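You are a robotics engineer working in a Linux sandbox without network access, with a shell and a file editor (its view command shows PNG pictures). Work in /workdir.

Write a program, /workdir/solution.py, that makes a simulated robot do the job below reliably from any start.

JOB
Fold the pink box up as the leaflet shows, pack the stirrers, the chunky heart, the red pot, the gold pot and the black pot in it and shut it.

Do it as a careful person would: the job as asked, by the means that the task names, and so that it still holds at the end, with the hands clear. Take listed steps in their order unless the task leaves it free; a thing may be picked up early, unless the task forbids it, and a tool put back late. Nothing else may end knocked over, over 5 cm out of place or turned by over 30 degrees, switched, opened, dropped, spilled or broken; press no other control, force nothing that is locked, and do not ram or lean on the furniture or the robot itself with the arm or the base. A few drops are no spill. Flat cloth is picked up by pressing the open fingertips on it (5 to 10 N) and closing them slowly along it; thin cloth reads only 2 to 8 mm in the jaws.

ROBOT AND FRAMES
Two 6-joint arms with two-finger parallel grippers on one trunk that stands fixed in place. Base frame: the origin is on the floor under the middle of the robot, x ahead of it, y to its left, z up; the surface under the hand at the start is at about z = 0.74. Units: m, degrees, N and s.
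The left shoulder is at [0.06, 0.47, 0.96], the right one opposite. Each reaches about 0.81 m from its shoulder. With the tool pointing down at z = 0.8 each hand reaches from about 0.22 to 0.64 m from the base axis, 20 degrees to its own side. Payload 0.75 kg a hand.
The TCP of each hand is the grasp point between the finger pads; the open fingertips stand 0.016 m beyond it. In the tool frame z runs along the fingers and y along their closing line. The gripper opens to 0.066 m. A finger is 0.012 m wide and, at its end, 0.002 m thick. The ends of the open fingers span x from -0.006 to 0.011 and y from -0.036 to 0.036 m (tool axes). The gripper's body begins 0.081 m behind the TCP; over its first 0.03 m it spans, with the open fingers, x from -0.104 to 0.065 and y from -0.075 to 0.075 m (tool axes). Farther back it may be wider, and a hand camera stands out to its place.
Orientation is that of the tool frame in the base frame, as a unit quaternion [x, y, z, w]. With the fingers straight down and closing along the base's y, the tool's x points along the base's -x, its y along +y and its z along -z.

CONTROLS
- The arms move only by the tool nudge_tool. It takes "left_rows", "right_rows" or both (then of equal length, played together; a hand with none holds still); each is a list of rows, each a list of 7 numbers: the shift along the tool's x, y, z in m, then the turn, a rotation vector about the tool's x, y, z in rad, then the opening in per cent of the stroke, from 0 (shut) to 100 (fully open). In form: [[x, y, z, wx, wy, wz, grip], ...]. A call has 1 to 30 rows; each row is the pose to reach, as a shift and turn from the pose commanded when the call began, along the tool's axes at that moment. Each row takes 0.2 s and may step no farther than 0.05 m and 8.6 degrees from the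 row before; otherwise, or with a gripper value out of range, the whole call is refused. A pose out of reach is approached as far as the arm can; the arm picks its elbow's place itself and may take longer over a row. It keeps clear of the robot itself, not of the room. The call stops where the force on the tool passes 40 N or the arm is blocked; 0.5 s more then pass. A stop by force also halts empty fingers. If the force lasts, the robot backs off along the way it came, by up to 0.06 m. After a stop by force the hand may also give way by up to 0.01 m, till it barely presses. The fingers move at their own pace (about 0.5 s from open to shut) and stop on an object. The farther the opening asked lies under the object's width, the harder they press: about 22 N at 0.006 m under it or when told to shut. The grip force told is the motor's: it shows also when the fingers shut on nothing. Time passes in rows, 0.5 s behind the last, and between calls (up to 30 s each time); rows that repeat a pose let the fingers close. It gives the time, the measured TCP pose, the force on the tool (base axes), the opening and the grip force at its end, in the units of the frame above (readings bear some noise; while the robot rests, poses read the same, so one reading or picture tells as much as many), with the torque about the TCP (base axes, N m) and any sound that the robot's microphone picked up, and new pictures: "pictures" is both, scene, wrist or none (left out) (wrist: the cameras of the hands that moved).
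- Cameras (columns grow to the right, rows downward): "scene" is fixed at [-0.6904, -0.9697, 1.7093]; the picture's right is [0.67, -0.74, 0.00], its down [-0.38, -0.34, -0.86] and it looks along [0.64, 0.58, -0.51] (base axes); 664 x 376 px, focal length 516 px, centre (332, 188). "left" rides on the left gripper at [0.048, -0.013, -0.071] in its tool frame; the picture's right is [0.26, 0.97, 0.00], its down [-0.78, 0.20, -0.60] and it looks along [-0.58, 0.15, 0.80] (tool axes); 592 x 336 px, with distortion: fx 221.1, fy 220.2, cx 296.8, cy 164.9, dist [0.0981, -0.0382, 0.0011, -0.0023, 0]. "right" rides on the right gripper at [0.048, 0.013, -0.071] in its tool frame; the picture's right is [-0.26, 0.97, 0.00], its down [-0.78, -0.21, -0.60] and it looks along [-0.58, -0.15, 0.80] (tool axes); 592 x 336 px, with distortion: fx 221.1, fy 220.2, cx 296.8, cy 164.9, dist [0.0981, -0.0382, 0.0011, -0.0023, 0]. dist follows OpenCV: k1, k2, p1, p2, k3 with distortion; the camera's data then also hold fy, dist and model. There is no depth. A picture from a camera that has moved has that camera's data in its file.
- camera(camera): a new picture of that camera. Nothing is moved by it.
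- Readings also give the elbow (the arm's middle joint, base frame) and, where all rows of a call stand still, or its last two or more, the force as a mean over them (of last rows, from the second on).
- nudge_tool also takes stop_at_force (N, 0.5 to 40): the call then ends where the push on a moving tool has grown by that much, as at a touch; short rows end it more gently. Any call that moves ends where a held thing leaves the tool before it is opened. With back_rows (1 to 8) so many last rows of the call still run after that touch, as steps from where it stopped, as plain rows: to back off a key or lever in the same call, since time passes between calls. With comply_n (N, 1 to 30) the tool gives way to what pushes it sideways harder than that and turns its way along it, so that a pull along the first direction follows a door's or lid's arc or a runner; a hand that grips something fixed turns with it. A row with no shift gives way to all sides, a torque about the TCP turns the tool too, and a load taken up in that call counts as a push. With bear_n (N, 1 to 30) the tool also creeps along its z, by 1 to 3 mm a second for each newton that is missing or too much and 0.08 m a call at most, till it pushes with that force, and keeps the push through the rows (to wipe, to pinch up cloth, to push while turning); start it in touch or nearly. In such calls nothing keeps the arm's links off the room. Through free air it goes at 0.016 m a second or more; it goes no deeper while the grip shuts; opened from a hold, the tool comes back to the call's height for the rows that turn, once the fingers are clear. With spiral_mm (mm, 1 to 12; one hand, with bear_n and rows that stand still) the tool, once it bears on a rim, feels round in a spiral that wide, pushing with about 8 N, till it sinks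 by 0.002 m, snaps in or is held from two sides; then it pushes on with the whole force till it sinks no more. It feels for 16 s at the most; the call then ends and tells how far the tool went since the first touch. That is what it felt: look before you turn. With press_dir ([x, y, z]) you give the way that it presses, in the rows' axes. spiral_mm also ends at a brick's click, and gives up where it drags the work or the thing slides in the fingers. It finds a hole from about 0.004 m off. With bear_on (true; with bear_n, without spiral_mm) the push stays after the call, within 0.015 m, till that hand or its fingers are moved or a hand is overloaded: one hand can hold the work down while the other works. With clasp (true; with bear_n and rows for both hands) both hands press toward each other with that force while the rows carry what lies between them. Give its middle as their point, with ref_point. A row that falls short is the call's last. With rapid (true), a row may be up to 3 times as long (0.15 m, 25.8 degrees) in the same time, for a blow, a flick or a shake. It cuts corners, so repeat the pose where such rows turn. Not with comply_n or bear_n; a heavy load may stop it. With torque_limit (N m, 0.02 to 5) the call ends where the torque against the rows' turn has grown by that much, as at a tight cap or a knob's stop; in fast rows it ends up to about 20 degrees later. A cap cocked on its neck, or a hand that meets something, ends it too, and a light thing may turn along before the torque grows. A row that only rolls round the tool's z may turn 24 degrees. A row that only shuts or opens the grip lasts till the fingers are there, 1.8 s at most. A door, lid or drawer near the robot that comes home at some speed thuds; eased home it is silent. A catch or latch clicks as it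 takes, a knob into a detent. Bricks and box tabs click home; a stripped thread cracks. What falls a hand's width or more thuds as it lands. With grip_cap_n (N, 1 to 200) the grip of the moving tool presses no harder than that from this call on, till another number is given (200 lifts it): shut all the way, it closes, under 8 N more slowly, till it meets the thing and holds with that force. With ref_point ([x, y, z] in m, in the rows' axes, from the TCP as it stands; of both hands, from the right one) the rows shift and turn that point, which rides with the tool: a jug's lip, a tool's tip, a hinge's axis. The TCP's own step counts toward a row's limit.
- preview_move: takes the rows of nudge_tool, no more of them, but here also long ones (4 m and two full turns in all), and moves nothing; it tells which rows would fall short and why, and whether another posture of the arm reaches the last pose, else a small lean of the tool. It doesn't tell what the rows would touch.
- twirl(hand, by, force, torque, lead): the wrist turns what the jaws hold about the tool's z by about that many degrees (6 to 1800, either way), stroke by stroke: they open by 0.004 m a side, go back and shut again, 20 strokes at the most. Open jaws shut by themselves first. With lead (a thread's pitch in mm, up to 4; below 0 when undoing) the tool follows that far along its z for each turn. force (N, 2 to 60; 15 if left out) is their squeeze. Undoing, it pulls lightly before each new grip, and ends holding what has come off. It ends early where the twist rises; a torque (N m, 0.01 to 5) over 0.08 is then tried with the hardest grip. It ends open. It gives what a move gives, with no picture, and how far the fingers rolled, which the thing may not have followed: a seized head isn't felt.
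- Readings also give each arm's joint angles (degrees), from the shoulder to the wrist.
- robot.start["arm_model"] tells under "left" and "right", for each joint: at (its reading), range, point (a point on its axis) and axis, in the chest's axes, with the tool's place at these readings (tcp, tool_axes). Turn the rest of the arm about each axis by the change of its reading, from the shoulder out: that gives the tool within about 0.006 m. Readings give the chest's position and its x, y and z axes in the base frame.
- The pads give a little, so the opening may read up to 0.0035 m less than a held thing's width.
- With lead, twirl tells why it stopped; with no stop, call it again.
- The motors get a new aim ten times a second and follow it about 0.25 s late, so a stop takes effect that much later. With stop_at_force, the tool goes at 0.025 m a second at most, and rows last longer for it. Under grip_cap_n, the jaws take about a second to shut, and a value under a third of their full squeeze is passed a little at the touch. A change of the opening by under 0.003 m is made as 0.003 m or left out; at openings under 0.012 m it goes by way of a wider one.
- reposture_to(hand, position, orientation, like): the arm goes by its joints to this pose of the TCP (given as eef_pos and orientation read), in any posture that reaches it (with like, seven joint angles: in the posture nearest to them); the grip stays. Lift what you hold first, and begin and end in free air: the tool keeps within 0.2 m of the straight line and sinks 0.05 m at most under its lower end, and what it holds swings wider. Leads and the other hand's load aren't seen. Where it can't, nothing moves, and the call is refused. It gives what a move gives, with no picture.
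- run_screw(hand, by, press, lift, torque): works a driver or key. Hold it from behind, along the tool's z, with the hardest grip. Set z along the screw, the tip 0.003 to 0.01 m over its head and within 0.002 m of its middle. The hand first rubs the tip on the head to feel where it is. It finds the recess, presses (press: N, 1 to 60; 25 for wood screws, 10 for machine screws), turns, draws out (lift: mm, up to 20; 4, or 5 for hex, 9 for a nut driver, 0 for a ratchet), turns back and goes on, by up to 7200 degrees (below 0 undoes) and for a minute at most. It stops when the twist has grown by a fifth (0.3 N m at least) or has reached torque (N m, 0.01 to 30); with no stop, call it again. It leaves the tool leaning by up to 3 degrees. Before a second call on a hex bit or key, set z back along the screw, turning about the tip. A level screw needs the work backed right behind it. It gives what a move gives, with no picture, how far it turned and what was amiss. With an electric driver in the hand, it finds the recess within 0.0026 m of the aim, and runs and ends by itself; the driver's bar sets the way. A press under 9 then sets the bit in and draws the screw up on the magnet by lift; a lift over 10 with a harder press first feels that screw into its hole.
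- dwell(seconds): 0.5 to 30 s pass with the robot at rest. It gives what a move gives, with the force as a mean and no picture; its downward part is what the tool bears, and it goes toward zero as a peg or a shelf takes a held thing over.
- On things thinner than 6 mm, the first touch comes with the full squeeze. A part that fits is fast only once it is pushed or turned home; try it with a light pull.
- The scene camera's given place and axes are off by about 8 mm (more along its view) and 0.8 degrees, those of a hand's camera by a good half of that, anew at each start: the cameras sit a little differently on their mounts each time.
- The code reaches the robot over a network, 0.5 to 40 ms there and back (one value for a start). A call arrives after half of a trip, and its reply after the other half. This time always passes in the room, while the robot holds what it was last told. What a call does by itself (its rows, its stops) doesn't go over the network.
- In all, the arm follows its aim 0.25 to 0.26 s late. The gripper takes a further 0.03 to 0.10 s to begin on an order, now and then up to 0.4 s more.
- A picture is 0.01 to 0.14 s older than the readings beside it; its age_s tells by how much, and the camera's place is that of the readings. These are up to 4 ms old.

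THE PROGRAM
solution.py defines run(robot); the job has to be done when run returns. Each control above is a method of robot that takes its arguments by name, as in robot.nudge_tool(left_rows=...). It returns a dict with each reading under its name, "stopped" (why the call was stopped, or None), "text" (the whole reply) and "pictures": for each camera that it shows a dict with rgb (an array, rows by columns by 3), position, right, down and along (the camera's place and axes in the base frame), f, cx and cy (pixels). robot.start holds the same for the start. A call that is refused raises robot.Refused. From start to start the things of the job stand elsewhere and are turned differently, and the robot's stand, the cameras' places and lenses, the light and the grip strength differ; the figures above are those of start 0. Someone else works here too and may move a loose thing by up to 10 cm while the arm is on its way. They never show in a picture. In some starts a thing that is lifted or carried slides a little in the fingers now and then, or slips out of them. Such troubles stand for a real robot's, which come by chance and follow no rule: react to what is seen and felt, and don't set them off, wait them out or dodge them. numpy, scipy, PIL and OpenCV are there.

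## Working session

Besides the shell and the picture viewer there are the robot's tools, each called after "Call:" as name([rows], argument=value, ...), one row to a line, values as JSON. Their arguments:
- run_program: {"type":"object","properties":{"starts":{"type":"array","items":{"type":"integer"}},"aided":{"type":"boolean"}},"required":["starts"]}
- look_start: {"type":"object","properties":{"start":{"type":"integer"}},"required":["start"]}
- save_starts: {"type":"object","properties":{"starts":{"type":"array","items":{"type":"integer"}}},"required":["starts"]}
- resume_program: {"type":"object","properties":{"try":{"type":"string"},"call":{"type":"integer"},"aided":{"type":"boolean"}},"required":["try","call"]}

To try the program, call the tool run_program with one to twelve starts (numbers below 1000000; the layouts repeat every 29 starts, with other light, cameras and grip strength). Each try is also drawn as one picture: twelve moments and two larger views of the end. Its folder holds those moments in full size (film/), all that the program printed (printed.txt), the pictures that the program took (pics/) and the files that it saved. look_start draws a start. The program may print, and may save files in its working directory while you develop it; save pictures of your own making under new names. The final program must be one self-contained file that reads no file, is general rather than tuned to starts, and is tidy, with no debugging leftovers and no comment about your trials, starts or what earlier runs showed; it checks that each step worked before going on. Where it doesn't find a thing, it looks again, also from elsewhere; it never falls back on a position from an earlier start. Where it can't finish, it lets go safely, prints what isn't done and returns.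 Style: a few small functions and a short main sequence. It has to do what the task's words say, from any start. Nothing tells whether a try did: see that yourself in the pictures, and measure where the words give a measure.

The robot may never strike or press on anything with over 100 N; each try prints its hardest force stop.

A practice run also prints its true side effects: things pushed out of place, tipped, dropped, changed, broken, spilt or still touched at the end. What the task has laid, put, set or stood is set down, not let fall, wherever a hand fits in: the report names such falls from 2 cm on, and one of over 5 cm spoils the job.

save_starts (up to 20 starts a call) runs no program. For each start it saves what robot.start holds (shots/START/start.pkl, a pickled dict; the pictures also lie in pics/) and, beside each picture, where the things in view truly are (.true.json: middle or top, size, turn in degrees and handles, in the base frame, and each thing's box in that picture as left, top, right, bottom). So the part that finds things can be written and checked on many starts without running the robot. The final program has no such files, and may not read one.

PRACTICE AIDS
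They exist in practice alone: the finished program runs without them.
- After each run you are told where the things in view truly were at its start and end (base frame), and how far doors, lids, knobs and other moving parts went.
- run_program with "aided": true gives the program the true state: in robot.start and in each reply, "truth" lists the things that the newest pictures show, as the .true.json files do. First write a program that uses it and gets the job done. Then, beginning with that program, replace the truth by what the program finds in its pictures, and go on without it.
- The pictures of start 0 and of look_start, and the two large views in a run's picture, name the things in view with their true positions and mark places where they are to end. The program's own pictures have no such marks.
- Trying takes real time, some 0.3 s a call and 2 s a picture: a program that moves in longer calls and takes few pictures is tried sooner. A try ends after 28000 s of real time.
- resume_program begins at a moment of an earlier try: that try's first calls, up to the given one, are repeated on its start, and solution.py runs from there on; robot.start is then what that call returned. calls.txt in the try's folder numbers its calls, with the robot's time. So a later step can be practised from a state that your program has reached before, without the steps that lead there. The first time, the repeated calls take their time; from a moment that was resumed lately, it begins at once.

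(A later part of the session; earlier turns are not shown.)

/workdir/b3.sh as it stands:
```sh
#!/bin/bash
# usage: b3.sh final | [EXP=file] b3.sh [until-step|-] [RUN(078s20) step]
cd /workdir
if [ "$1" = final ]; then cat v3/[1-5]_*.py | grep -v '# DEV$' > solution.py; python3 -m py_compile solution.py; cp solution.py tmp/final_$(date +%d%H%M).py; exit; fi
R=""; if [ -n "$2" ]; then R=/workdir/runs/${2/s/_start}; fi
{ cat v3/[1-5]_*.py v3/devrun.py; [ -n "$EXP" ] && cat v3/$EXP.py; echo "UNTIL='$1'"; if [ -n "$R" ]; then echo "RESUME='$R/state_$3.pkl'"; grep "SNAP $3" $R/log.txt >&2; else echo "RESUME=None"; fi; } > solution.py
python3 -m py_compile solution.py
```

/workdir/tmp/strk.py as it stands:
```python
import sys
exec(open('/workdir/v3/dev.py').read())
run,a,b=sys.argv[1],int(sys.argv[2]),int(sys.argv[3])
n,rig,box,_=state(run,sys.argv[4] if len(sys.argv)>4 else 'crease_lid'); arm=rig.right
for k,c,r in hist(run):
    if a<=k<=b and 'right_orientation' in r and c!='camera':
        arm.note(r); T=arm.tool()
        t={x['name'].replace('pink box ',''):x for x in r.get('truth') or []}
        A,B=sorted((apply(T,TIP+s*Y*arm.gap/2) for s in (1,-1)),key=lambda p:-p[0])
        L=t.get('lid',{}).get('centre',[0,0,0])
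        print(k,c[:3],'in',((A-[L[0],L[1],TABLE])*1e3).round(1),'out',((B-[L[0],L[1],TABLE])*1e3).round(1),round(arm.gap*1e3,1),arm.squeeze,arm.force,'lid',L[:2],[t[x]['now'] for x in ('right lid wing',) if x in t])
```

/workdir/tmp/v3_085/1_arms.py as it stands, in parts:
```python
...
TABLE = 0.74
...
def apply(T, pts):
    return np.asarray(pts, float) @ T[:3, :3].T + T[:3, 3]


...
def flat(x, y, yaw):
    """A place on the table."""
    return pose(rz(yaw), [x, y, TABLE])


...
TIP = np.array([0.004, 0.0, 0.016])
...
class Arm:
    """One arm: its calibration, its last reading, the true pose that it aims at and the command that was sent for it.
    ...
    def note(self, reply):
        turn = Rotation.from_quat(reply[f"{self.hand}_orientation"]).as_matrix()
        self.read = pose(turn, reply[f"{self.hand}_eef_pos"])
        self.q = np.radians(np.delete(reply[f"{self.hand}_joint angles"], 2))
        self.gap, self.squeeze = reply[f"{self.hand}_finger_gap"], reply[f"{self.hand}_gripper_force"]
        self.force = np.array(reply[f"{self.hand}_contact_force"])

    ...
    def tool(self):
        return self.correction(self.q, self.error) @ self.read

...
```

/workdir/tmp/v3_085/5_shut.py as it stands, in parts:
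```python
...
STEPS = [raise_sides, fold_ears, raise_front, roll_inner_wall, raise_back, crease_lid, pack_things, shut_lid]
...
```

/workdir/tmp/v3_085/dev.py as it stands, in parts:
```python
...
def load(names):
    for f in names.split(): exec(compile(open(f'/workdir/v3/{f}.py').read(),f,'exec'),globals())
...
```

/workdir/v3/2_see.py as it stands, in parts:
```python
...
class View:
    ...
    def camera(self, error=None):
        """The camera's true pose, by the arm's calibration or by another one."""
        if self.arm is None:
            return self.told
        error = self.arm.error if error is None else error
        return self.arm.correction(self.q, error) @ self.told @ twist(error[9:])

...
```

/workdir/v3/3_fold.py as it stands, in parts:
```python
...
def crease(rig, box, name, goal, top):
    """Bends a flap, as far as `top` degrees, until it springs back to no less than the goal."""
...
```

```bash
cd /workdir && sed -n 200,459p v3/2_see.py
```

```text
def peaks(strength, weight, xy):
    """The peak on each line that weighs most, to a fraction of a pixel, and whether there is one."""
    score = weight * ((strength >= np.roll(strength, 1, 1)) & (strength > np.roll(strength, -1, 1)))
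    i, k = score.argmax(1).clip(1, strength.shape[1] - 2), np.arange(len(xy))
    a, b, c = strength[k, i - 1], strength[k, i], strength[k, i + 1]
    shift = np.clip(0.5 * (a - c) / np.minimum(a - 2 * b + c, -1e-6), -1, 1)
    return xy[k, i] + shift[:, None] * (xy[k, i + 1] - xy[k, i]), score[k, i] > 0


class Match:
    """The box's edges as they are found within `reach` pixels of where a camera at T in its frame expects them."""

    def __init__(self, view, T, angles, reach):
        Ts = frames(angles)
        owner, in_blank, along, across = visible_edges(Ts, T[:3, 3], 1 / view.pic["f"])
        pts = placed(Ts[owner], in_blank)
        distinct = np.unique(np.c_[view.pixels(T, pts) // 3, in_blank[:, 2]], axis=0, return_index=True)[1]
        used = np.intersect1d(distinct, np.flatnonzero(view.shows(T, pts)))
        used = used if len(used) else [0]
        xy, self.normal, steps = cross_lines(view, T, pts[used], along[used], across[used], reach)
        pink, value = sample(view.pink, xy), sample(view.value, xy)
        fall, within = -ndimage.gaussian_filter1d(pink, 1.6, axis=1, order=1), np.roll(pink, 4, 1)
        allowed = (within > 0.15 * (np.roll(value, 4, 1) + 20)) & (fall > 0.045 * within)
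        allowed &= (sample(view.free, xy) > 0.5) & (np.abs(steps) <= reach)
        weight = allowed * np.minimum(fall / np.maximum(within, 1), 0.12) / (1 + (steps / reach)**2)
        self.found, exists = peaks(fall, weight, xy)
        self.view, self.owner, self.pts = view, owner[used], in_blank[used]
        self.expected = np.sum((value.max(1) >= 70) | (pink.max(1) >= 12))
        self.keep(exists)

    def keep(self, chosen):
        self.owner, self.pts = self.owner[chosen], self.pts[chosen]
        self.found, self.normal = self.found[chosen], self.normal[chosen]

    def misfit(self, T, angles):
        return ((self.view.pixels(T, placed(frames(angles)[self.owner], self.pts)) - self.found) * self.normal).sum(1)


class Fit:
    """The box's place and creases that suit a picture best, sought from a guess in which some creases are loose.

    `frame` is the place as the arm that looked has to take it, with the errors of its calibration, and `share` the
    part of the expected edges that was found."""

    def __init__(self, view, place, angles, loose=(), reaches=(14, 8, 4, 2.5), slack=1.0):
        names = [name for name in PANELS if name in loose or angles.get(name)]
        spread = np.r_[0.01, 0.01, 0.06, CAMERA_SPREAD * slack, [15 if name in loose else 2 for name in names]]
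        camera, x = view.camera(), np.zeros(len(spread))

        def state(x):
            creases = {name: angles.get(name, 0) + change for name, change in zip(names, x[9:])}
            return inv(slid(place, x)) @ camera @ twist(x[3:9]), {**angles, **creases}

        def residuals(x):
            T, creases = state(x)
            return np.r_[self.match.misfit(T, creases), np.repeat([min(creases[name] + 1, 0) for name in names], 8)]

        for reach in reaches:
            self.match = Match(view, *state(x), reach)
            x = solve(residuals, spread, reach / 5, x, 2)
        T, self.angles = state(x)
        self.match.keep(np.abs(self.match.misfit(T, self.angles)) < 1.0)
        self.place, self.frame = slid(place, x), camera @ inv(T)
        found, expected = len(self.match.owner), self.match.expected
        self.share, self.score = found / (expected + 20), 2 * found - expected - 2 * np.sum((x / spread)**2)


def search(view, near, angles, span):
    """How well, and where within `span` of a guess, the box covers the most pink and the least of other colours."""
    is_pink = view.pink > 0.12 * (view.value + 20)
    evidence = view.free * (is_pink - 2.0 * (~is_pink & (view.value > 70))).astype(np.float32)
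    evidence = cv2.GaussianBlur(evidence, (0, 0), 2)
    pts, camera = surface(angles, 0.017).astype(np.float32), inv(view.camera())
    for step, turn, count in ((0.016, 0.1, int(span / 0.016)), (0.004, 0.02, 5)):
        shifts, options = step * np.mgrid[-count:count + 1, -count:count + 1, 0:1].reshape(3, -1).T, []
        for yaw in turn * np.arange(-8, 9):
            T = slid(near, [0, 0, yaw])
            local = (apply(camera @ T, pts) + (shifts @ camera[:3, :3].T)[:, None]).astype(np.float32)
            ahead = local[..., 2] > 0.6 * np.hypot(local[..., 0], local[..., 1])
            scores = (sample(evidence, project(view.pic, local)) * ahead).mean(1)
            options.append((scores.max(), shifted(T, shifts[scores.argmax()])))
        score, near = best(options)
    return score, near


def best(options):
    """The option with the highest score, which is its first entry."""
    return max(options, key=lambda option: option[0])


# --------------------------------------------------------------------------------- calibrating the arms on the blank

FINGER_LINES = np.array([[(-0.8, 32.9, 16), (8.9, 32.9, 15.9)], [(-14.6, 36.5, -24), (-0.8, 32.9, 16)],
                         [(8.9, 35.1, 16), (17.2, 51.5, -24)]]) / 1000
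FINGER_POINTS, FINGER_ALONG = along_lines([*FINGER_LINES, *(FINGER_LINES * [1, -1, 1])], 0.0018)
PINK = np.array([1.36, 1.0, 1.0])
ARM_SPREAD = np.r_[np.radians([1, 1, 1, 3, 3, 3, 1, 0.7, 0.5, 0.4, 0.4, 0.4]), [0.004] * 3]
# the hand, a spot on the blank, the hand's yaw, pitch and roll, and the camera's distance
SIGHTS = [("right", (0, 0), 0, -8, 0, 0.32), ("right", (0, 0.2), -25, -12, 0, 0.25),
          ("right", (0.02, 0.14), 90, 10, 0, 0.25), ("right", (0.02, -0.02), 120, 15, 15, 0.22),
          ("right", (0, -0.08), 70, 0, -15, 0.2), ("left", (0, -0.1), -75, 0, 0, 0.3),
          ("left", (0, -0.1), -20, 0, -15, 0.25), ("left", (0, -0.13), -80, 0, 0, 0.18),
          ("left", (0, 0), -80, 30, 0, 0.27), ("left", (0.02, -0.12), -135, 5, 15, 0.24),
          ("right", (0.06, 0.1), 40, 25, 0, 0.2)]


class Fingers:
    """The edges of the dark, open fingers in a hand's picture, which tell how its camera sits."""

    def __init__(self, view):
        self.view, self.offset = view, np.zeros(6)
        outward = FINGER_POINTS - np.array([0.004, 0.039, -0.014]) * np.where(FINGER_POINTS[:, 1:2] > 0, 1, [1, -1, 1])
        for reach in (26, 16, 8, 4, 3):
            T = view.arm.mount @ twist(self.offset)
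            xy, normal, steps = cross_lines(view, T, FINGER_POINTS, FINGER_ALONG, outward, reach)
            value = sample(view.value, xy)
            rise = ndimage.gaussian_filter1d(value, 2, axis=1, order=1)
            found, exists = peaks(rise, rise * (rise > 4) * (np.roll(value, 7, 1) < 75) * (np.abs(steps) <= reach), xy)
            self.pts, self.found, self.normal = FINGER_POINTS[exists], found[exists], normal[exists]
            self.offset = solve(self.misfit, ARM_SPREAD[9:], reach / 10, self.offset)
        self.count = np.sum(np.abs(self.misfit(self.offset)) < 0.5)

    def misfit(self, offset):
        return ((self.view.pixels(self.view.arm.mount @ twist(offset), self.pts) - self.found) * self.normal).sum(1)


def adjust(rig, place, matches, fingers):
    """Fits both arms' errors and the blank's place to all matches; gives the place and the worst picture's misfit."""
    def misfits(x):
        errors = {rig.left: x[:15], rig.right: x[15:30]}
        return ([match.misfit(inv(slid(place, x[30:])) @ match.view.camera(errors[match.view.arm]), {}) for match in matches]
                + [2 * seen.misfit(errors[arm][9:]) for arm, seen in fingers.items()])

    x = np.r_[rig.left.error, rig.right.error, np.zeros(3)]
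    for scale in (5, 0.7):
        x = solve(lambda x: np.concatenate(misfits(x)), np.r_[ARM_SPREAD, ARM_SPREAD, 0.1, 0.1, 0.3], scale, x)
    for arm, error in zip(rig.arms, (x[:15], x[15:30])):
        arm.error, arm.aim = error, fk(arm.hand, true_joints(arm.aim_q, error))
    return slid(place, x[30:]), max(np.median(np.abs(misfit)) for misfit in misfits(x)[:len(matches)])


def viewpoint(arm, target, yaw, pitch, roll, distance):
    """The pose from which a hand's camera sees a point just before its fingertips."""
    R = down(yaw, pitch, roll)
    return arm.within_reach(pose(R, target - R @ (unit([-0.36, 0, 0.93]) * distance + arm.mount[:3, 3])))


def balance_colours(view):
    """Sets the camera's gains so that the card, if it fills much of the picture, has its usual pink."""
    card = (view.pink > 0.07 * (view.value + 20)) & (view.value > 90)
    if card.mean() > 0.08:
        colour = np.median(view.pic["rgb"][card], axis=0)
        view.arm.balance = PINK * colour[1] / colour
    return View(view.pic, view.arm)


def sight_blank(rig, place, fingers):
    """Looks at the blank from many sides; gives its place if all pictures agree."""
    matches, worst = [], np.inf
    for hand, spot, *how in SIGHTS:
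        arm, other = rig.arms if hand == "left" else rig.arms[::-1]
        T = viewpoint(arm, apply(place, [*spot, 0]), *how)
        if not arm.reaches(T):
            continue
        rig.park(other)
        rig.swing(arm, T, gap=STROKE)
        view = balance_colours(rig.look(arm))
        fingers[arm] = max(fingers[arm], Fingers(view), key=lambda seen: seen.count)
        fit = Fit(view, place, {}, slack=3)
        if fit.share < 0.6:
            fit = Fit(view, search(view, place, {}, 0.1)[1], {}, reaches=(24, 14, 8, 4, 2.5), slack=5)
        if fit.share > 0.6:
            matches.append(fit.match)
            place, worst = adjust(rig, place, matches, fingers)
        log("sight", hand, fingers[arm].count, round(fit.share, 2), round(worst, 2))  # DEV
    enough = all(sum(match.view.arm is arm for match in matches) >= 3 for arm in rig.arms)
    return place if enough and worst < 2 else None


def calibrate(rig):
    """Finds the blank in the room in front of the robot and, with it, the errors of both arms; gives its place."""
    pictures = rig.robot.start["pictures"]
    fingers = {arm: Fingers(View(pictures[arm.hand], arm)) for arm in rig.arms}
    for arm in rig.arms:
        arm.error[9:] = fingers[arm].offset
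    views = [View(pictures["scene"]), View(pictures["right"], rig.right)]
    for _ in range(3):
        _, guess = best([search(view, flat(0.38, -0.08, np.pi), {}, 0.24) for view in views])
        place = sight_blank(rig, guess, fingers)
        if place is not None:
            return place
        for arm in rig.arms:
            arm.error[:9] = 0
            rig.park(arm)
        views = [View(rig.call("camera", camera="scene")["pictures"]["scene"]), rig.look(rig.right)]
    raise Trouble("the blank is not found")


# ------------------------------------------------------------------------------------------ keeping track of the box

def best_fit(view, states, guesses):
    """The best fit that begins at one of the states (place, angles), with one of the guesses for its creases."""
    fits = [Fit(view, place, {**angles, **guess}, guess) for place, angles in states for guess in guesses or [{}]]
    return max(fits, key=lambda fit: fit.score)


class Box:
    """What is known of the box: its place on the table and the angles of its creases."""

    def __init__(self, rig, place):
        self.rig, self.place, self.angles = rig, place, {}

    def tipped(self):
        return self.angles.get("tipped", False)

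    def postures(self):
        """The angles as they are known and, while the box can rock between its base and its lid, after that."""
        rocked = {**self.angles, "tipped": not self.tipped()}
        return [self.angles, rocked] if 20 < self.angles.get("back wall", 0) < 45 else [self.angles]

    def look(self, arm, hand, *guesses):
        """Finds the box from a pose of the hand in its frame, with guesses for the creases that may have moved.

        Gives the box's frame for this arm. Where the box is not where it was, it is sought, also from higher up."""
        for height in (0, 0, 0.1, 0, 0.18, 0):
            self.rig.swing(arm, arm.within_reach(raised(self.place @ hand, height)), gap=STROKE)
            view = self.rig.look(arm)
            fit = best_fit(view, [(self.place, self.angles)], guesses)
            if fit.share < 0.65:
                elsewhere = [(search(view, self.place, angles, 0.16)[1], angles) for angles in self.postures()]
                fit = max(fit, best_fit(view, elsewhere, guesses), key=lambda fit: fit.score)
            note(self, view, fit, guesses)  # DEV
            if fit.share > 0.58:
                moved = apart(fit.place, self.place)[0]
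                self.place, self.angles = fit.place, fit.angles
                if moved < 0.025 and not height:
                    return fit.frame
        raise Trouble("the box is not found")


def either(name, angles):
    return [{name: angle} for angle in angles]


def above(x, y, height, closing=X, lean=0):
    """A pose in the box's frame from which a hand looks at it."""
    return hand_at(np.eye(4), [x, y, height], slant(Y, lean), closing)


CREASE_VIEWS = {"right side": above(0.04, 0.15, 0.12), "left side": above(-0.04, 0.15, 0.12),
                "right lid wing": above(0.05, 0.29, 0.12), "left lid wing": above(-0.03, 0.29, 0.12),
                "lid flap": above(0.08, 0.28, 0.12), "wall top": above(0.09, -0.08, 0.14, -Y)}
TRAY_VIEW = above(0.05, 0.1, 0.15)
FRONT_VIEW = above(0.08, -0.14, 0.15, -Y, 25)
LID_VIEW = above(0.05, 0.27, 0.24, X, -5)
FLAP_VIEW = above(0.11, -0.15, 0.1, -Y, 45)
```

```bash
cd /workdir && ls tmp/*.py | head -80; ls v3; ls runs/093_start154 runs/092_start154; cat > v3/e_wing.py <<'EOF'
def crease_lid(rig, box):
    box.angles.update({"tipped": True, "left lid wing": 88, "back wall": 36})
    box.place = flat(0.404, -0.08, np.pi)
    crease(rig, box, "right lid wing", 30, 152)
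STEPS[5] = crease_lid
EOF
EXP=e_wing ./b3.sh pack_things 093s154 crease_lid
```

```text
tmp/a.py
tmp/a1.py
tmp/a10.py
tmp/a2.py
tmp/a3.py
tmp/a4.py
tmp/a5.py
tmp/a6.py
tmp/a7.py
tmp/a8.py
tmp/a9.py
tmp/c1.py
tmp/c2.py
tmp/chk.py
tmp/chk2.py
tmp/cov.py
tmp/cov2.py
tmp/cov3.py
tmp/end.py
tmp/f0.py
tmp/f1.py
tmp/final_252112.py
tmp/final_252128.py
tmp/final_252224.py
tmp/final_252340.py
tmp/final_260010.py
tmp/final_ok_079.py
tmp/final_ok_085.py
tmp/final_ok_092.py
tmp/h.py
tmp/h1.py
tmp/i1.py
tmp/i2.py
tmp/i3.py
tmp/i4.py
tmp/i5.py
tmp/i6.py
tmp/k1.py
tmp/k2.py
tmp/k3.py
tmp/k4.py
tmp/l1.py
tmp/p1.py
tmp/p2.py
tmp/p3.py
tmp/pk.py
tmp/r1.py
tmp/s1.py
tmp/seq.py
tmp/seq2.py
tmp/slot.py
tmp/strk.py
tmp/sub.py
tmp/t.py
tmp/t1.py
tmp/v1.py
tmp/v2.py
tmp/v3.py
tmp/v4.py
tmp/v5.py
tmp/wb.py
tmp/wb2.py
1_arms.py
2_see.py
3_fold.py
4_pack.py
5_shut.py
dev.py
devrun.py
runs/092_start154:
calls.txt
film
film.png
pics
printed.txt
solution.py

runs/093_start154:
calls.txt
film
film.png
hist.pkl
log.txt
pics
printed.txt
shots.pkl
solution.py
state_crease_lid.pkl
state_fold_ears.pkl
state_pack_things.pkl
state_raise_back.pkl
state_raise_front.pkl
state_raise_sides.pkl
state_roll_inner_wall.pkl== SNAP crease_lid 404
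```

Call:
resume_program(try="092_start154", call=460, aided=true)

```text
start 154: the program ran to its end; ended at 980 s after 35 calls; force stops 0; side effects: none; picture: runs/094_start154/film.png
truly, at the start (base frame, m): pink box middle [0.447, -0.141, 0.741], turned 158.0 degrees; stirrers middle [0.477, 0.207, 0.748], turned 13.0 degrees; pink box inside top [0.446, -0.142, 0.743], turned 158.0 degrees; chunky heart middle [0.331, 0.122, 0.749], turned -47.0 degrees; red pot middle [0.543, 0.114, 0.755], turned 64.0 degrees; gold pot middle [0.345, 0.326, 0.755], turned 81.0 degrees; black pot middle [0.653, 0.201, 0.755], turned -97.0 degrees; pink box right side middle [0.333, -0.094, 0.741], turned to 0.0 degrees (shut 90.0, open 0.0); pink box right front ear middle [0.376, 0.01, 0.741], turned to -0.0 degrees (shut 90.0, open 0.0); pink box right back ear middle [0.291, -0.198, 0.741], turned to 0.0 degrees (shut 90.0, open 0.0); pink box front wall middle [0.489, -0.037, 0.741], turned to -0.0 degrees (shut 90.0, open 0.0); pink box wall top middle [0.5, -0.01, 0.741], turned to -0.0 degrees (shut 90.0, open 0.0); pink box back wall middle [0.404, -0.245, 0.741], turned to -0.0 degrees (shut 90.0, open 0.0); pink box inner wall middle [0.511, 0.016, 0.741], turned to -0.0 degrees (shut 90.0, open 0.0); pink box right lid wing middle [0.259, -0.304, 0.741], turned to 0.0 degrees (shut 90.0, open 0.0); pink box lid middle [0.364, -0.344, 0.741], turned to 0.0 degrees (shut 90.0, open 0.0)
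truly, at the end (base frame, m): pink box middle [0.408, -0.087, 0.791], turned -180.0 degrees; stirrers middle [0.477, 0.207, 0.748], turned 13.0 degrees; pink box inside top [0.408, -0.09, 0.791], turned -180.0 degrees; chunky heart middle [0.331, 0.122, 0.749], turned -47.0 degrees; red pot middle [0.543, 0.114, 0.755], turned 64.0 degrees; gold pot middle [0.345, 0.326, 0.755], turned 81.0 degrees; black pot middle [0.653, 0.201, 0.755], turned -97.0 degrees; pink box lid flap middle [0.411, -0.391, 0.751], turned to 27.7 degrees (shut 90.0, open 0.0); pink box right lid wing middle [0.301, -0.295, 0.752], turned to 31.3 degrees (shut 90.0, open 0.0); pink box lid middle [0.41, -0.291, 0.742], turned to -0.3 degrees (shut 90.0, open 0.0); pink box left lid wing middle [0.503, -0.294, 0.761], turned to 86.9 degrees (shut 90.0, open 0.0); pink box right back ear middle [0.341, -0.172, 0.763], turned to 86.4 degrees (shut 90.0, open 0.0); pink box back wall middle [0.409, -0.184, 0.742], turned to 35.2 degrees (shut 90.0, open 0.0); pink box left back ear middle [0.477, -0.172, 0.763], turned to 85.2 degrees (shut 90.0, open 0.0); pink box right side middle [0.312, -0.103, 0.812], turned to 89.6 degrees (shut 90.0, open 0.0); pink box left side middle [0.505, -0.101, 0.812], turned to 89.6 degrees (shut 90.0, open 0.0)
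truly, parts that move: pink box right side turns from 90 (shut) to 0 (open) degrees: 0 at the start, 0 to 132.2 on the way, 89.6 at the end; pink box right front ear turns from 90 (shut) to 0 (open) degrees: -0 at the start, -1.3 to 147.1 on the way, 89.6 at the end; pink box right back ear turns from 90 (shut) to 0 (open) degrees: 0 at the start, -1.3 to 147.7 on the way, 86.4 at the end; pink box front wall turns from 90 (shut) to 0 (open) degrees: -0 at the start, -1.2 to 90.7 on the way, 89.5 at the end; pink box wall top turns from 90 (shut) to 0 (open) degrees: -0 at the start, -0.1 to 93.7 on the way, 93.3 at the end; pink box back wall turns from 90 (shut) to 0 (open) degrees: -0 at the start, -0.9 to 90.5 on the way, 35.2 at the end; pink box inner wall turns from 90 (shut) to 0 (open) degrees: -0 at the start, -0.9 to 109.9 on the way, 85.9 at the end; pink box right lid wing turns from 90 (shut) to 0 (open) degrees: 0 at the start, 0 to 58.1 on the way, 31.3 at the end
ended
```

```bash
cd /workdir && cat runs/094_start154/log.txt | cut -c1-150; cp runs/093_start154/state_crease_lid.pkl runs/094_start154/; python3 tmp/strk.py 094s154 405 440 | cut -c1-170
```

```text
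== SNAP crease_lid 406
[408] #0r 0.78 [404 -78 180] [ 1 12 -1] RLW:-0/0
[413]    seat floor 3.0 gap 49.5/51.8 0.0  t36
[417]    stroke 28 0.0 RLW=8 t36
[422] #1r 0.79 [406 -76 180] [-1 13  0] RLW:7/8
[427]    seat floor 3.7 gap 51.2/51.5 0.0  t35
[434]    stroke 44 4.9 RLW=58 t35
[439] #2r 0.78 [407 -75 180] [-1 12  0] RLW:32/31
== SNAP pack_things 439
real 28 cpu 4
405 rep in [ -7.1  62.8 121.2] out [-73.1  62.7 121. ] 66.0 0.1 [-6.2 -6.5 -0.2] lid [0.405, -0.293] [0.3]
406 rep in [ -7.5  62.5 121.2] out [-73.5  62.4 121.1] 66.0 0.1 [-4.9 -3.4 -1. ] lid [0.405, -0.293] [0.3]
407 nud in [-18.1 -75.7 119.4] out [-84.1 -75.4 119.3] 66.0 0.0 [ 7.5  3.8 -1.5] lid [0.405, -0.293] [0.3]
409 nud in [-85.   -4.7  76.5] out [-147.    -4.6   74.2] 62.0 0.0 [2.9 0.3 3. ] lid [0.405, -0.293] [0.3]
410 nud in [-86.2  -4.6  13.2] out [-148.2   -4.7   10.8] 62.0 0.1 [ 0.6 -1.8  3. ] lid [0.405, -0.293] [0.3]
411 nud in [-87.8  -5.6   4. ] out [-149.1   -5.8    1.7] 61.4 0.0 [-1.8 -3.4 18.5] lid [0.405, -0.293] [0.3]
412 nud in [-87.8  -5.6   3.9] out [-149.4   -5.7    1.4] 61.7 0.0 [-1.3 -0.8 27.1] lid [0.405, -0.293] [0.3]
413 nud in [-87.3  -5.7   3.9] out [-136.8   -5.8    2. ] 49.5 0.0 [-8.1 -4.4 28.6] lid [0.405, -0.293] [0.3]
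414 nud in [-87.3  -5.7   3.9] out [-135.1   -6.     2.3] 47.9 9.2 [-7.3 -4.2 30.1] lid [0.405, -0.293] [0.6]
415 nud in [-87.2  -5.4   3.9] out [-133.4   -5.7   14. ] 47.2 6.8 [-15.1  -7.3  30.6] lid [0.405, -0.293] [16.7]
416 nud in [-87.1  -5.5   3.8] out [-130.7   -5.8   20.1] 46.5 9.5 [-15.   -6.   25.4] lid [0.405, -0.293] [26.0]
417 nud in [-86.8  -5.6   4.3] out [-118.7   -5.6   20.9] 36.0 0.0 [-10.7  -6.4  22. ] lid [0.405, -0.293] [7.5]
418 nud in [-86.8  -5.5   4.4] out [-118.7   -5.7   21.6] 36.3 0.0 [-11.9  -7.4  15.9] lid [0.405, -0.293] [7.5]
419 nud in [-88.4  -4.9   5.9] out [-153.7   -4.7   15.9] 66.0 0.1 [ 6.3  2.8 -5.1] lid [0.408, -0.292] [7.5]
420 nud in [-86.8  -4.7  82. ] out [-152.8   -4.7   82.3] 66.0 0.1 [ 6.4  3.3 -4.4] lid [0.408, -0.292] [7.5]
421 nud in [-20.2 -76.  119.8] out [-86.2 -75.9 119.8] 66.0 0.1 [-7.6 -0.8  0. ] lid [0.408, -0.292] [7.5]
423 nud in [-84.3  -4.1  77.9] out [-147.3   -4.    77. ] 63.0 0.2 [2.7 0.1 2.6] lid [0.408, -0.292] [7.5]
424 nud in [-84.9  -4.1  15.7] out [-147.9   -4.1   14.7] 63.0 0.0 [ 2.1 -0.1  3. ] lid [0.408, -0.292] [7.5]
425 nud in [-87.3  -6.1   4.4] out [-150.    -6.1    3.5] 62.7 0.0 [-1.  -2.7 14.7] lid [0.408, -0.292] [7.5]
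426 nud in [-87.5  -6.1   4.3] out [-150.9   -5.9    3.4] 63.4 1.1 [-1.1 -0.7 16.2] lid [0.408, -0.292] [7.5]
427 nud in [-87.6  -6.1   3.9] out [-138.8   -6.     3.7] 51.2 0.0 [-9.6 -5.1 28.5] lid [0.408, -0.292] [7.5]
428 nud in [-87.4  -6.2   3.8] out [-134.9   -6.2    3.4] 47.5 8.3 [-3.5 -3.1 27.1] lid [0.408, -0.292] [7.5]
429 nud in [-87.1  -5.9   3.8] out [-133.    -6.    13.5] 46.9 5.8 [-13.9  -6.8  29.6] lid [0.408, -0.292] [21.7]
430 nud in [-87.1  -6.    4.1] out [-130.5   -6.    19.9] 46.2 8.9 [-16.8  -7.4  30.3] lid [0.408, -0.292] [31.0]
431 nud in [-86.7  -5.7   4.2] out [-126.9   -5.7   25.5] 45.5 5.8 [-14.7  -6.6  26.4] lid [0.408, -0.292] [40.1]
432 nud in [-86.6  -5.5   4.2] out [-122.8   -5.5   30.4] 44.6 3.8 [-15.6  -6.8  25.3] lid [0.408, -0.292] [49.2]
433 nud in [-86.2  -5.6   4.1] out [-117.7   -5.7   34.3] 43.6 5.2 [-17.9  -7.3  29.2] lid [0.408, -0.292] [58.0]
434 dwe in [-86.8  -5.4   4.1] out [-118.3   -5.4   34.3] 43.6 4.9 [-15.2  -6.9  27.2] lid [0.409, -0.292] [58.1]
435 nud in [-86.4  -5.1   4.5] out [-117.9   -5.1   34.7] 43.6 0.1 [-1.3 -0.7 13.1] lid [0.409, -0.292] [31.3]
436 nud in [-86.8  -4.6   6.7] out [-151.    -4.5   22.2] 66.0 0.1 [ 6.7  2.4 -5.6] lid [0.41, -0.291] [31.3]
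437 nud in [-86.3  -5.4  85.1] out [-152.3   -5.3   85.5] 66.0 0.0 [ 5.7  2.5 -3.4] lid [0.41, -0.291] [31.3]
438 nud in [-21.3 -75.8 119.7] out [-87.3 -75.9 119.7] 66.0 0.0 [-7.5 -0.8 -0.6] lid [0.41, -0.291] [31.3]
```

```bash
cd /workdir && sed -n 460,640p runs/092_start154/calls.txt | awk '{d=$2-p; p=$2; printf "%s%s:%.1f ", ($4=="camera"?"\n":""), ($4=="camera"?$1:substr($4,1,1)), d}'; echo; ls runs/092_start154/pics | grep png | tail -50 | tr '\n' ' '; cat tmp/seq.py
```

```text
460:915.6 n:2.5 
462:0.0 n:3.5 n:1.1 n:1.4 n:0.9 n:1.2 n:5.5 n:1.8 n:1.7 n:1.0 n:1.3 n:1.2 n:2.2 
475:0.0 n:3.5 n:1.1 n:1.0 n:0.9 n:1.2 n:1.5 n:1.8 n:1.0 n:1.1 n:1.2 n:2.1 
487:0.0 n:3.4 n:1.2 n:1.0 n:0.9 n:1.1 n:1.6 n:1.7 n:1.0 n:1.2 n:1.1 n:2.2 
499:0.0 n:3.6 n:1.1 n:1.0 n:0.9 n:1.2 n:1.3 n:1.8 n:1.1 n:1.2 n:1.1 n:2.2 
511:0.0 n:4.2 n:1.1 n:1.0 n:0.9 n:1.2 n:1.5 n:1.8 n:0.9 n:1.2 n:1.1 n:2.2 
523:0.0 n:4.2 n:1.1 n:1.2 n:0.9 n:1.2 n:2.1 n:1.8 n:0.9 n:1.2 n:1.1 n:2.2 
535:0.0 n:4.5 n:1.1 n:1.0 n:1.0 n:1.2 n:1.9 n:1.7 n:1.0 n:1.1 n:1.2 n:2.1 
547:0.1 n:3.5 n:1.1 n:1.0 n:0.9 n:1.2 n:1.5 n:1.9 n:0.9 n:1.2 n:1.1 n:2.2 
559:0.0 n:3.5 n:1.2 n:0.9 n:1.0 n:1.3 n:1.6 n:1.7 n:1.0 n:1.2 n:1.1 n:2.2 
571:0.0 n:4.2 n:1.2 n:1.1 n:1.0 n:1.1 n:1.8 n:1.7 n:1.0 n:1.1 n:1.2 n:2.1 
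583:0.1 n:3.5 n:1.1 n:1.0 n:0.9 n:1.2 n:1.5 n:1.8 n:0.9 n:1.2 n:1.1 r:0.8 r:0.8 n:0.9 n:0.7 n:2.2 n:1.0 n:2.1 
601:0.0 n:2.6 n:1.2 n:1.1 n:1.8 n:0.9 n:1.2 n:2.3 
609:0.1 n:2.5 
611:0.0 n:2.5 
613:0.0 n:2.5 n:1.2 n:1.1 n:1.8 n:1.1 n:1.2 n:2.3 
621:0.0 n:2.5 
623:0.1 n:3.4 n:1.1 n:1.0 n:0.9 n:1.2 n:5.5 n:1.8 n:1.2 n:1.6 n:1.2 n:1.7 d:7.5 n:1.5 n:2.3 n:1.2 n:2.1 
640:0.1 
613_right.png 626_right.png 638_right.png 656_right.png 664_right.png 666_right.png 668_right.png 677_right.png 679_right.png 696_right.png 714_right.png 729_right.png 731_right.png 749_right.png 751_right.png 759_right.png 762_left.png 764_left.png 766_left.png 768_left.png 770_left.png 773_left.png 775_left.png 786_left.png 788_left.png 790_left.png 792_left.png 794_left.png 806_left.png 808_left.png 810_left.png 812_left.png 814_left.png 825_left.png 827_left.png 829_left.png 831_left.png 833_left.png 845_left.png 847_left.png 849_left.png 851_left.png 853_left.png 864_left.png 866_left.png 869_right.png 871_left.png 883_left.png 891_left.png 901_left.png """Montage of the pictures of a run: seq.py RUNDIR first last [cols] [scale]"""
import sys,glob,cv2,numpy as np,os
num=lambda p:int(os.path.basename(p).split('_')[0])
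ps=sorted((p for p in glob.glob('runs/'+sys.argv[1]+'/pics/*.png') if int(sys.argv[2])<=num(p)<=int(sys.argv[3])),key=num)
k=int(sys.argv[4]) if len(sys.argv)>4 else 4; s=float(sys.argv[5]) if len(sys.argv)>5 else 0.6
tiles=[]
for p in ps:
    t=cv2.resize(cv2.imread(p),(int(592*s),int(336*s)),interpolation=cv2.INTER_AREA); cv2.putText(t,os.path.basename(p)[:-4],(4,18),0,0.6,(0,255,255),2); tiles.append(t)
while len(tiles)%k: tiles.append(tiles[0]*0)
cv2.imwrite('tmp/m.png',np.vstack([np.hstack(tiles[i:i+k]) for i in range(0,len(tiles),k)]))
```

```bash
cd /workdir && ls runs/092_start154/pics | grep png | awk -F_ '$1>455 && $1<660' | tr '\n' ' '; python3 tmp/seq.py 092_start154 460 530 3 0.9
```

```text
468_right.png 485_right.png 501_right.png 503_right.png 511_right.png 513_right.png 527_right.png 539_right.png 552_right.png 564_right.png 576_right.png 589_right.png 601_right.png 613_right.png 626_right.png 638_right.png 656_right.png 
```

View /workdir/tmp/m.png

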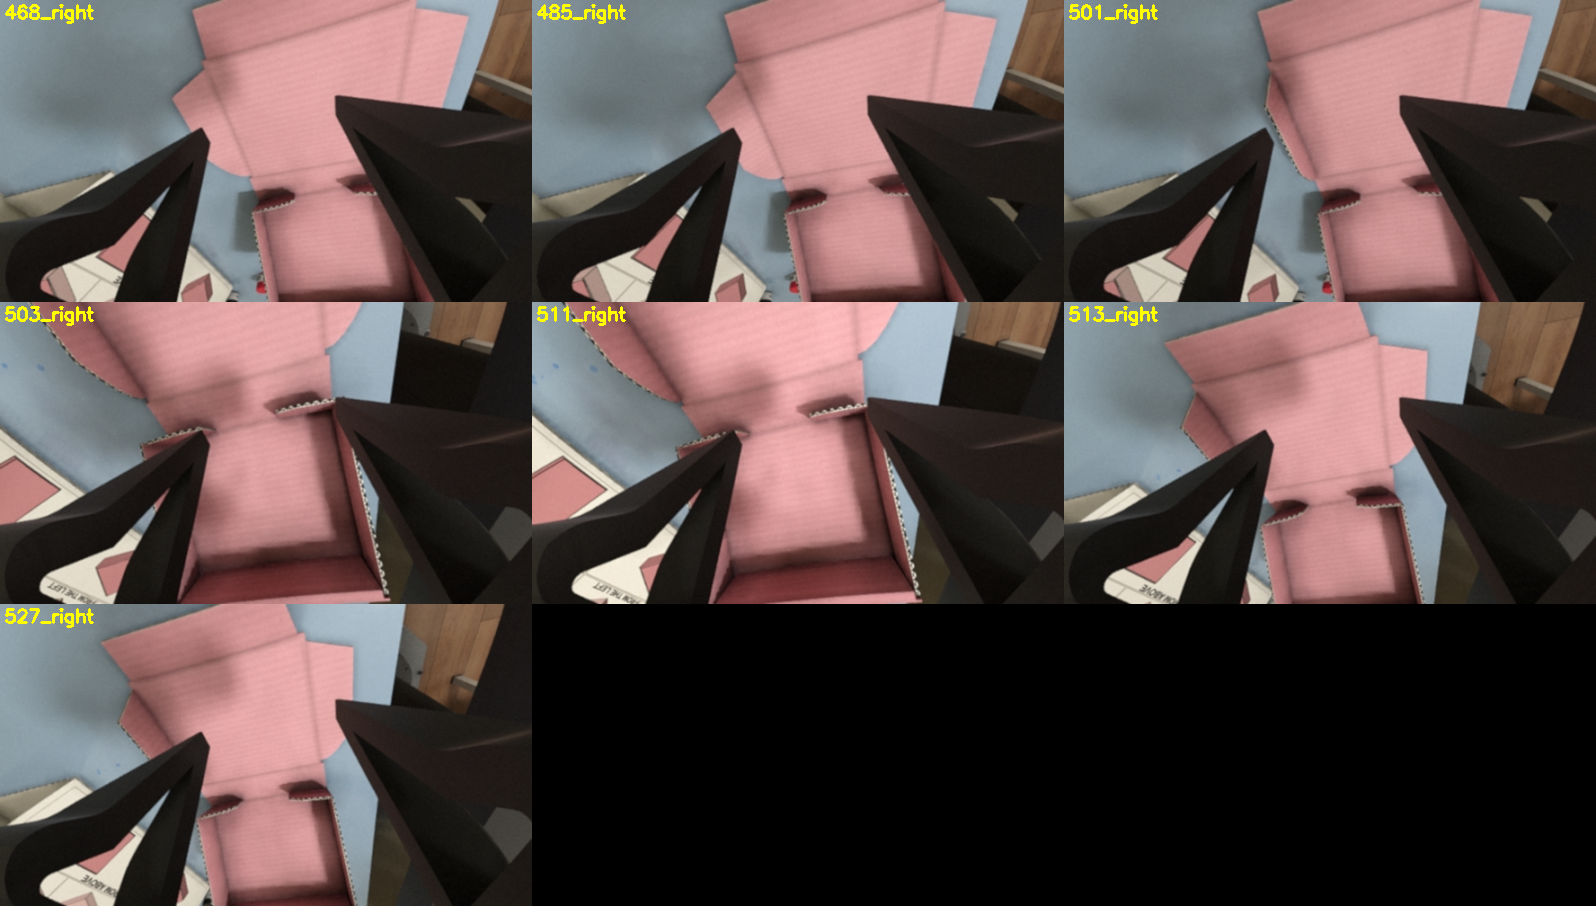

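```bash
cd /workdir && python3 tmp/seq.py 092_start154 513 700 4 0.7
```

```text
(no output)
```

View /workdir/tmp/m.png

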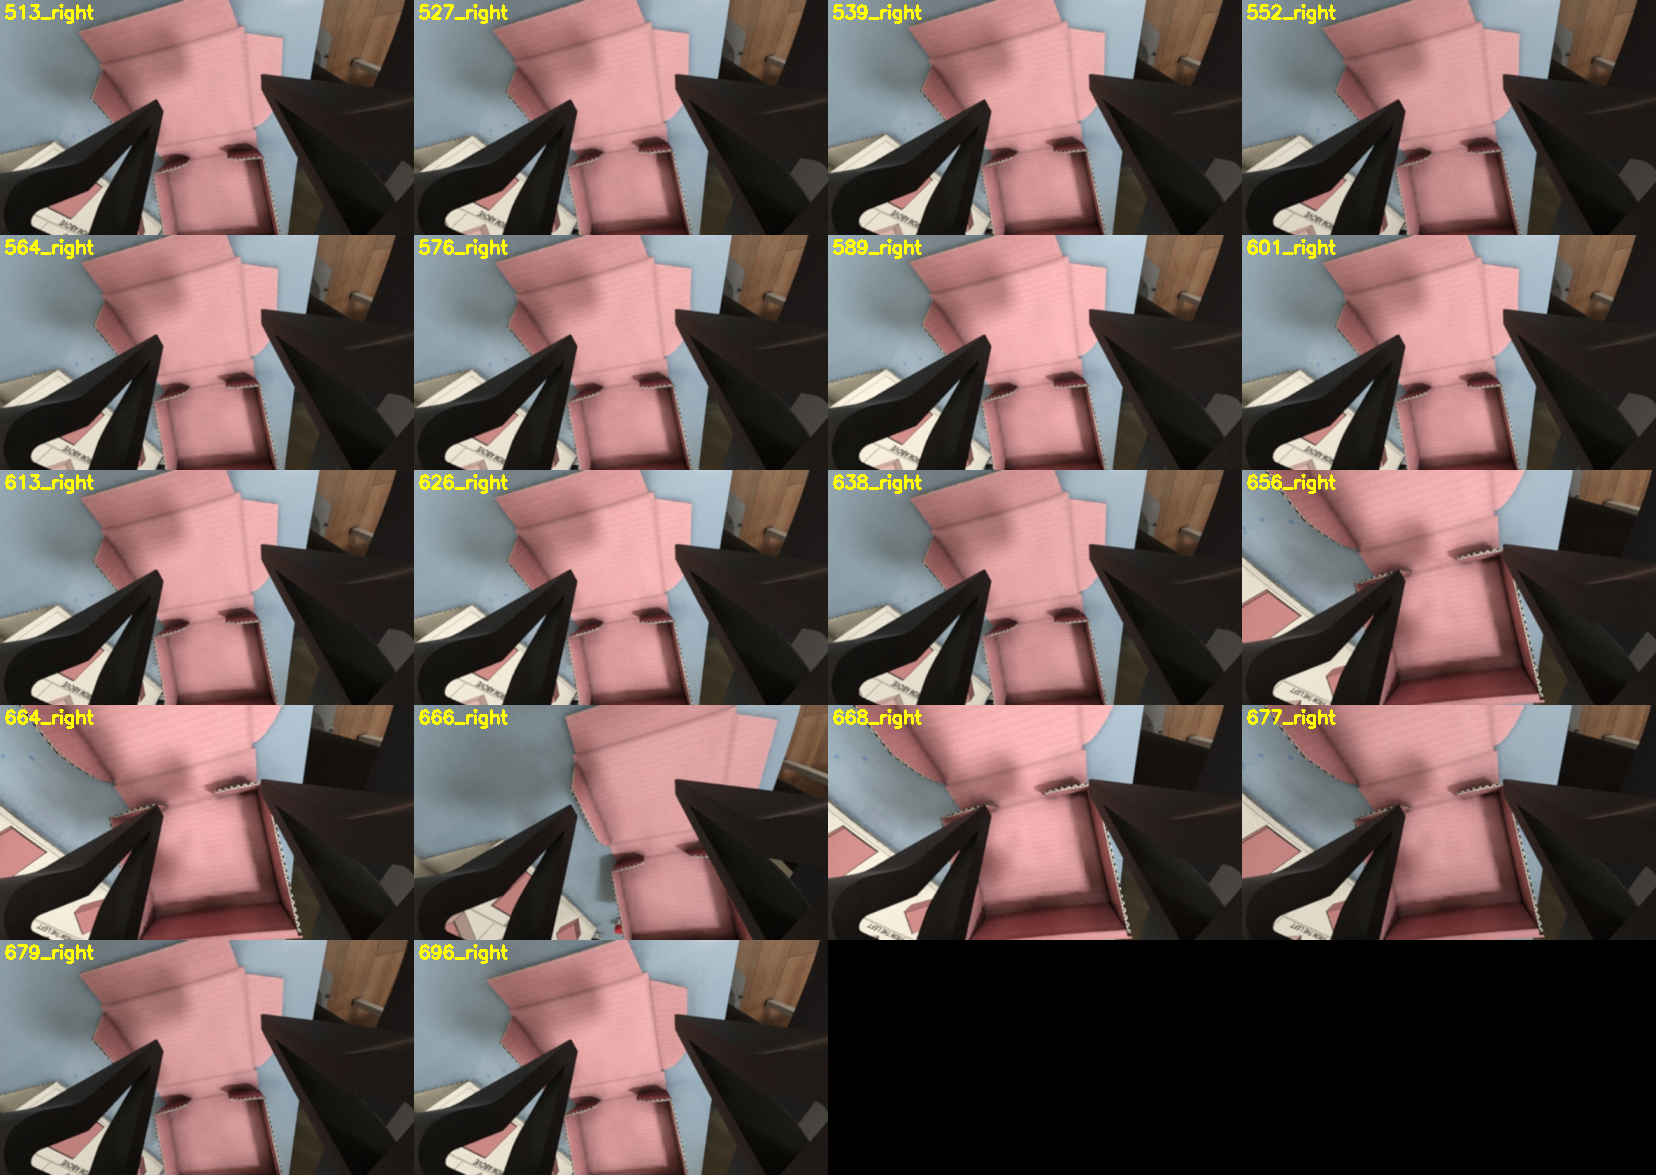

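```bash
cd /workdir && cat > v3/e_peek.py <<'EOF'
def run(robot):
    import sys, types
    mod = sys.modules.setdefault(Arm.__module__, types.ModuleType(Arm.__module__))
    for k, v in list(globals().items()):
        if isinstance(v, type): setattr(mod, k, v)
    n, rig, box, t = pickle.load(open(RESUME, "rb"))
    arm = rig.right
    for r in (robot.start, robot.camera(camera="right")):
        if "right_orientation" in r: arm.note(r)
        T = arm.tool()
        t = {x['name'].replace('pink box ', ''): x for x in r.get('truth') or []}
        A, B = sorted((apply(T, TIP + s * Y * arm.gap / 2) for s in (1, -1)), key=lambda p: -p[0])
        L = t.get('lid', {}).get('centre', [0, 0, 0])
        print('in', ((A - [L[0], L[1], TABLE]) * 1e3).round(1), 'out', ((B - [L[0], L[1], TABLE]) * 1e3).round(1), arm.gap, arm.squeeze, arm.force, L, [t[x]['now'] for x in ('right lid wing',) if x in t])
EOF
EXP=e_peek ./b3.sh pack_things 093s154 crease_lid
```

```text
== SNAP crease_lid 404
```

Call:
resume_program(try="092_start154", call=480, aided=true)

```text
start 154: the program ran to its end; ended at 949 s after 1 calls; force stops 0; side effects: none; picture: runs/095_start154/film.png
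truly, at the start (base frame, m): pink box middle [0.447, -0.141, 0.741], turned 158.0 degrees; stirrers middle [0.477, 0.207, 0.748], turned 13.0 degrees; pink box inside top [0.446, -0.142, 0.743], turned 158.0 degrees; chunky heart middle [0.331, 0.122, 0.749], turned -47.0 degrees; red pot middle [0.543, 0.114, 0.755], turned 64.0 degrees; gold pot middle [0.345, 0.326, 0.755], turned 81.0 degrees; black pot middle [0.653, 0.201, 0.755], turned -97.0 degrees; pink box right side middle [0.333, -0.094, 0.741], turned to 0.0 degrees (shut 90.0, open 0.0); pink box right front ear middle [0.376, 0.01, 0.741], turned to -0.0 degrees (shut 90.0, open 0.0); pink box right back ear middle [0.291, -0.198, 0.741], turned to 0.0 degrees (shut 90.0, open 0.0); pink box front wall middle [0.489, -0.037, 0.741], turned to -0.0 degrees (shut 90.0, open 0.0); pink box wall top middle [0.5, -0.01, 0.741], turned to -0.0 degrees (shut 90.0, open 0.0); pink box back wall middle [0.404, -0.245, 0.741], turned to -0.0 degrees (shut 90.0, open 0.0); pink box inner wall middle [0.511, 0.016, 0.741], turned to -0.0 degrees (shut 90.0, open 0.0); pink box right lid wing middle [0.259, -0.304, 0.741], turned to 0.0 degrees (shut 90.0, open 0.0); pink box lid middle [0.364, -0.344, 0.741], turned to 0.0 degrees (shut 90.0, open 0.0)
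truly, at the end (base frame, m): pink box middle [0.404, -0.09, 0.792], turned -179.0 degrees; stirrers middle [0.477, 0.207, 0.748], turned 13.0 degrees; pink box inside top [0.404, -0.092, 0.792], turned -179.0 degrees; chunky heart middle [0.331, 0.122, 0.749], turned -47.0 degrees; red pot middle [0.543, 0.114, 0.755], turned 64.0 degrees; gold pot middle [0.345, 0.326, 0.755], turned 81.0 degrees; black pot middle [0.653, 0.201, 0.755], turned -97.0 degrees; pink box right lid wing middle [0.295, -0.298, 0.742], turned to 1.4 degrees (shut 90.0, open 0.0); pink box lid middle [0.407, -0.293, 0.742], turned to -0.5 degrees (shut 90.0, open 0.0); pink box right back ear middle [0.337, -0.175, 0.763], turned to 86.4 degrees (shut 90.0, open 0.0); pink box lid flap middle [0.409, -0.393, 0.751], turned to 27.7 degrees (shut 90.0, open 0.0); pink box back wall middle [0.405, -0.186, 0.742], turned to 36.1 degrees (shut 90.0, open 0.0); pink box right side middle [0.307, -0.106, 0.813], turned to 89.7 degrees (shut 90.0, open 0.0); pink box left lid wing middle [0.5, -0.295, 0.761], turned to 87.0 degrees (shut 90.0, open 0.0); pink box left back ear middle [0.473, -0.173, 0.763], turned to 85.3 degrees (shut 90.0, open 0.0); pink box left side middle [0.501, -0.103, 0.813], turned to 89.6 degrees (shut 90.0, open 0.0)
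truly, parts that move: pink box right side turns from 90 (shut) to 0 (open) degrees: 0 at the start, 0 to 89.7 on the way, 89.7 at the end; pink box right front ear turns from 90 (shut) to 0 (open) degrees: -0 at the start, -0 to 89.6 on the way, 89.6 at the end; pink box right back ear turns from 90 (shut) to 0 (open) degrees: 0 at the start, 0 to 86.4 on the way, 86.4 at the end; pink box front wall turns from 90 (shut) to 0 (open) degrees: -0 at the start, -0 to -0 on the way, -0 at the end; pink box wall top turns from 90 (shut) to 0 (open) degrees: -0 at the start, -0 to 93.3 on the way, 93.3 at the end; pink box back wall turns from 90 (shut) to 0 (open) degrees: -0 at the start, -0 to 36.4 on the way, 36.1 at the end; pink box inner wall turns from 90 (shut) to 0 (open) degrees: -0 at the start, -0 to 85.9 on the way, 85.9 at the end; pink box right lid wing turns from 90 (shut) to 0 (open) degrees: 0 at the start, 0 to 17 on the way, 1.4 at the end
in [-97.1  -8.8  11. ] out [-148.3   -9.4   10.7] 0.0512 0.1 [-6.4 -2.8  2.8] [0.407, -0.293, 0.742] [1.4]
in [-97.1  -8.8  11. ] out [-148.3   -9.4   10.7] 0.0512 0.1 [-6.4 -2.8  2.8] [0.407, -0.293, 0.742] [1.4]
```

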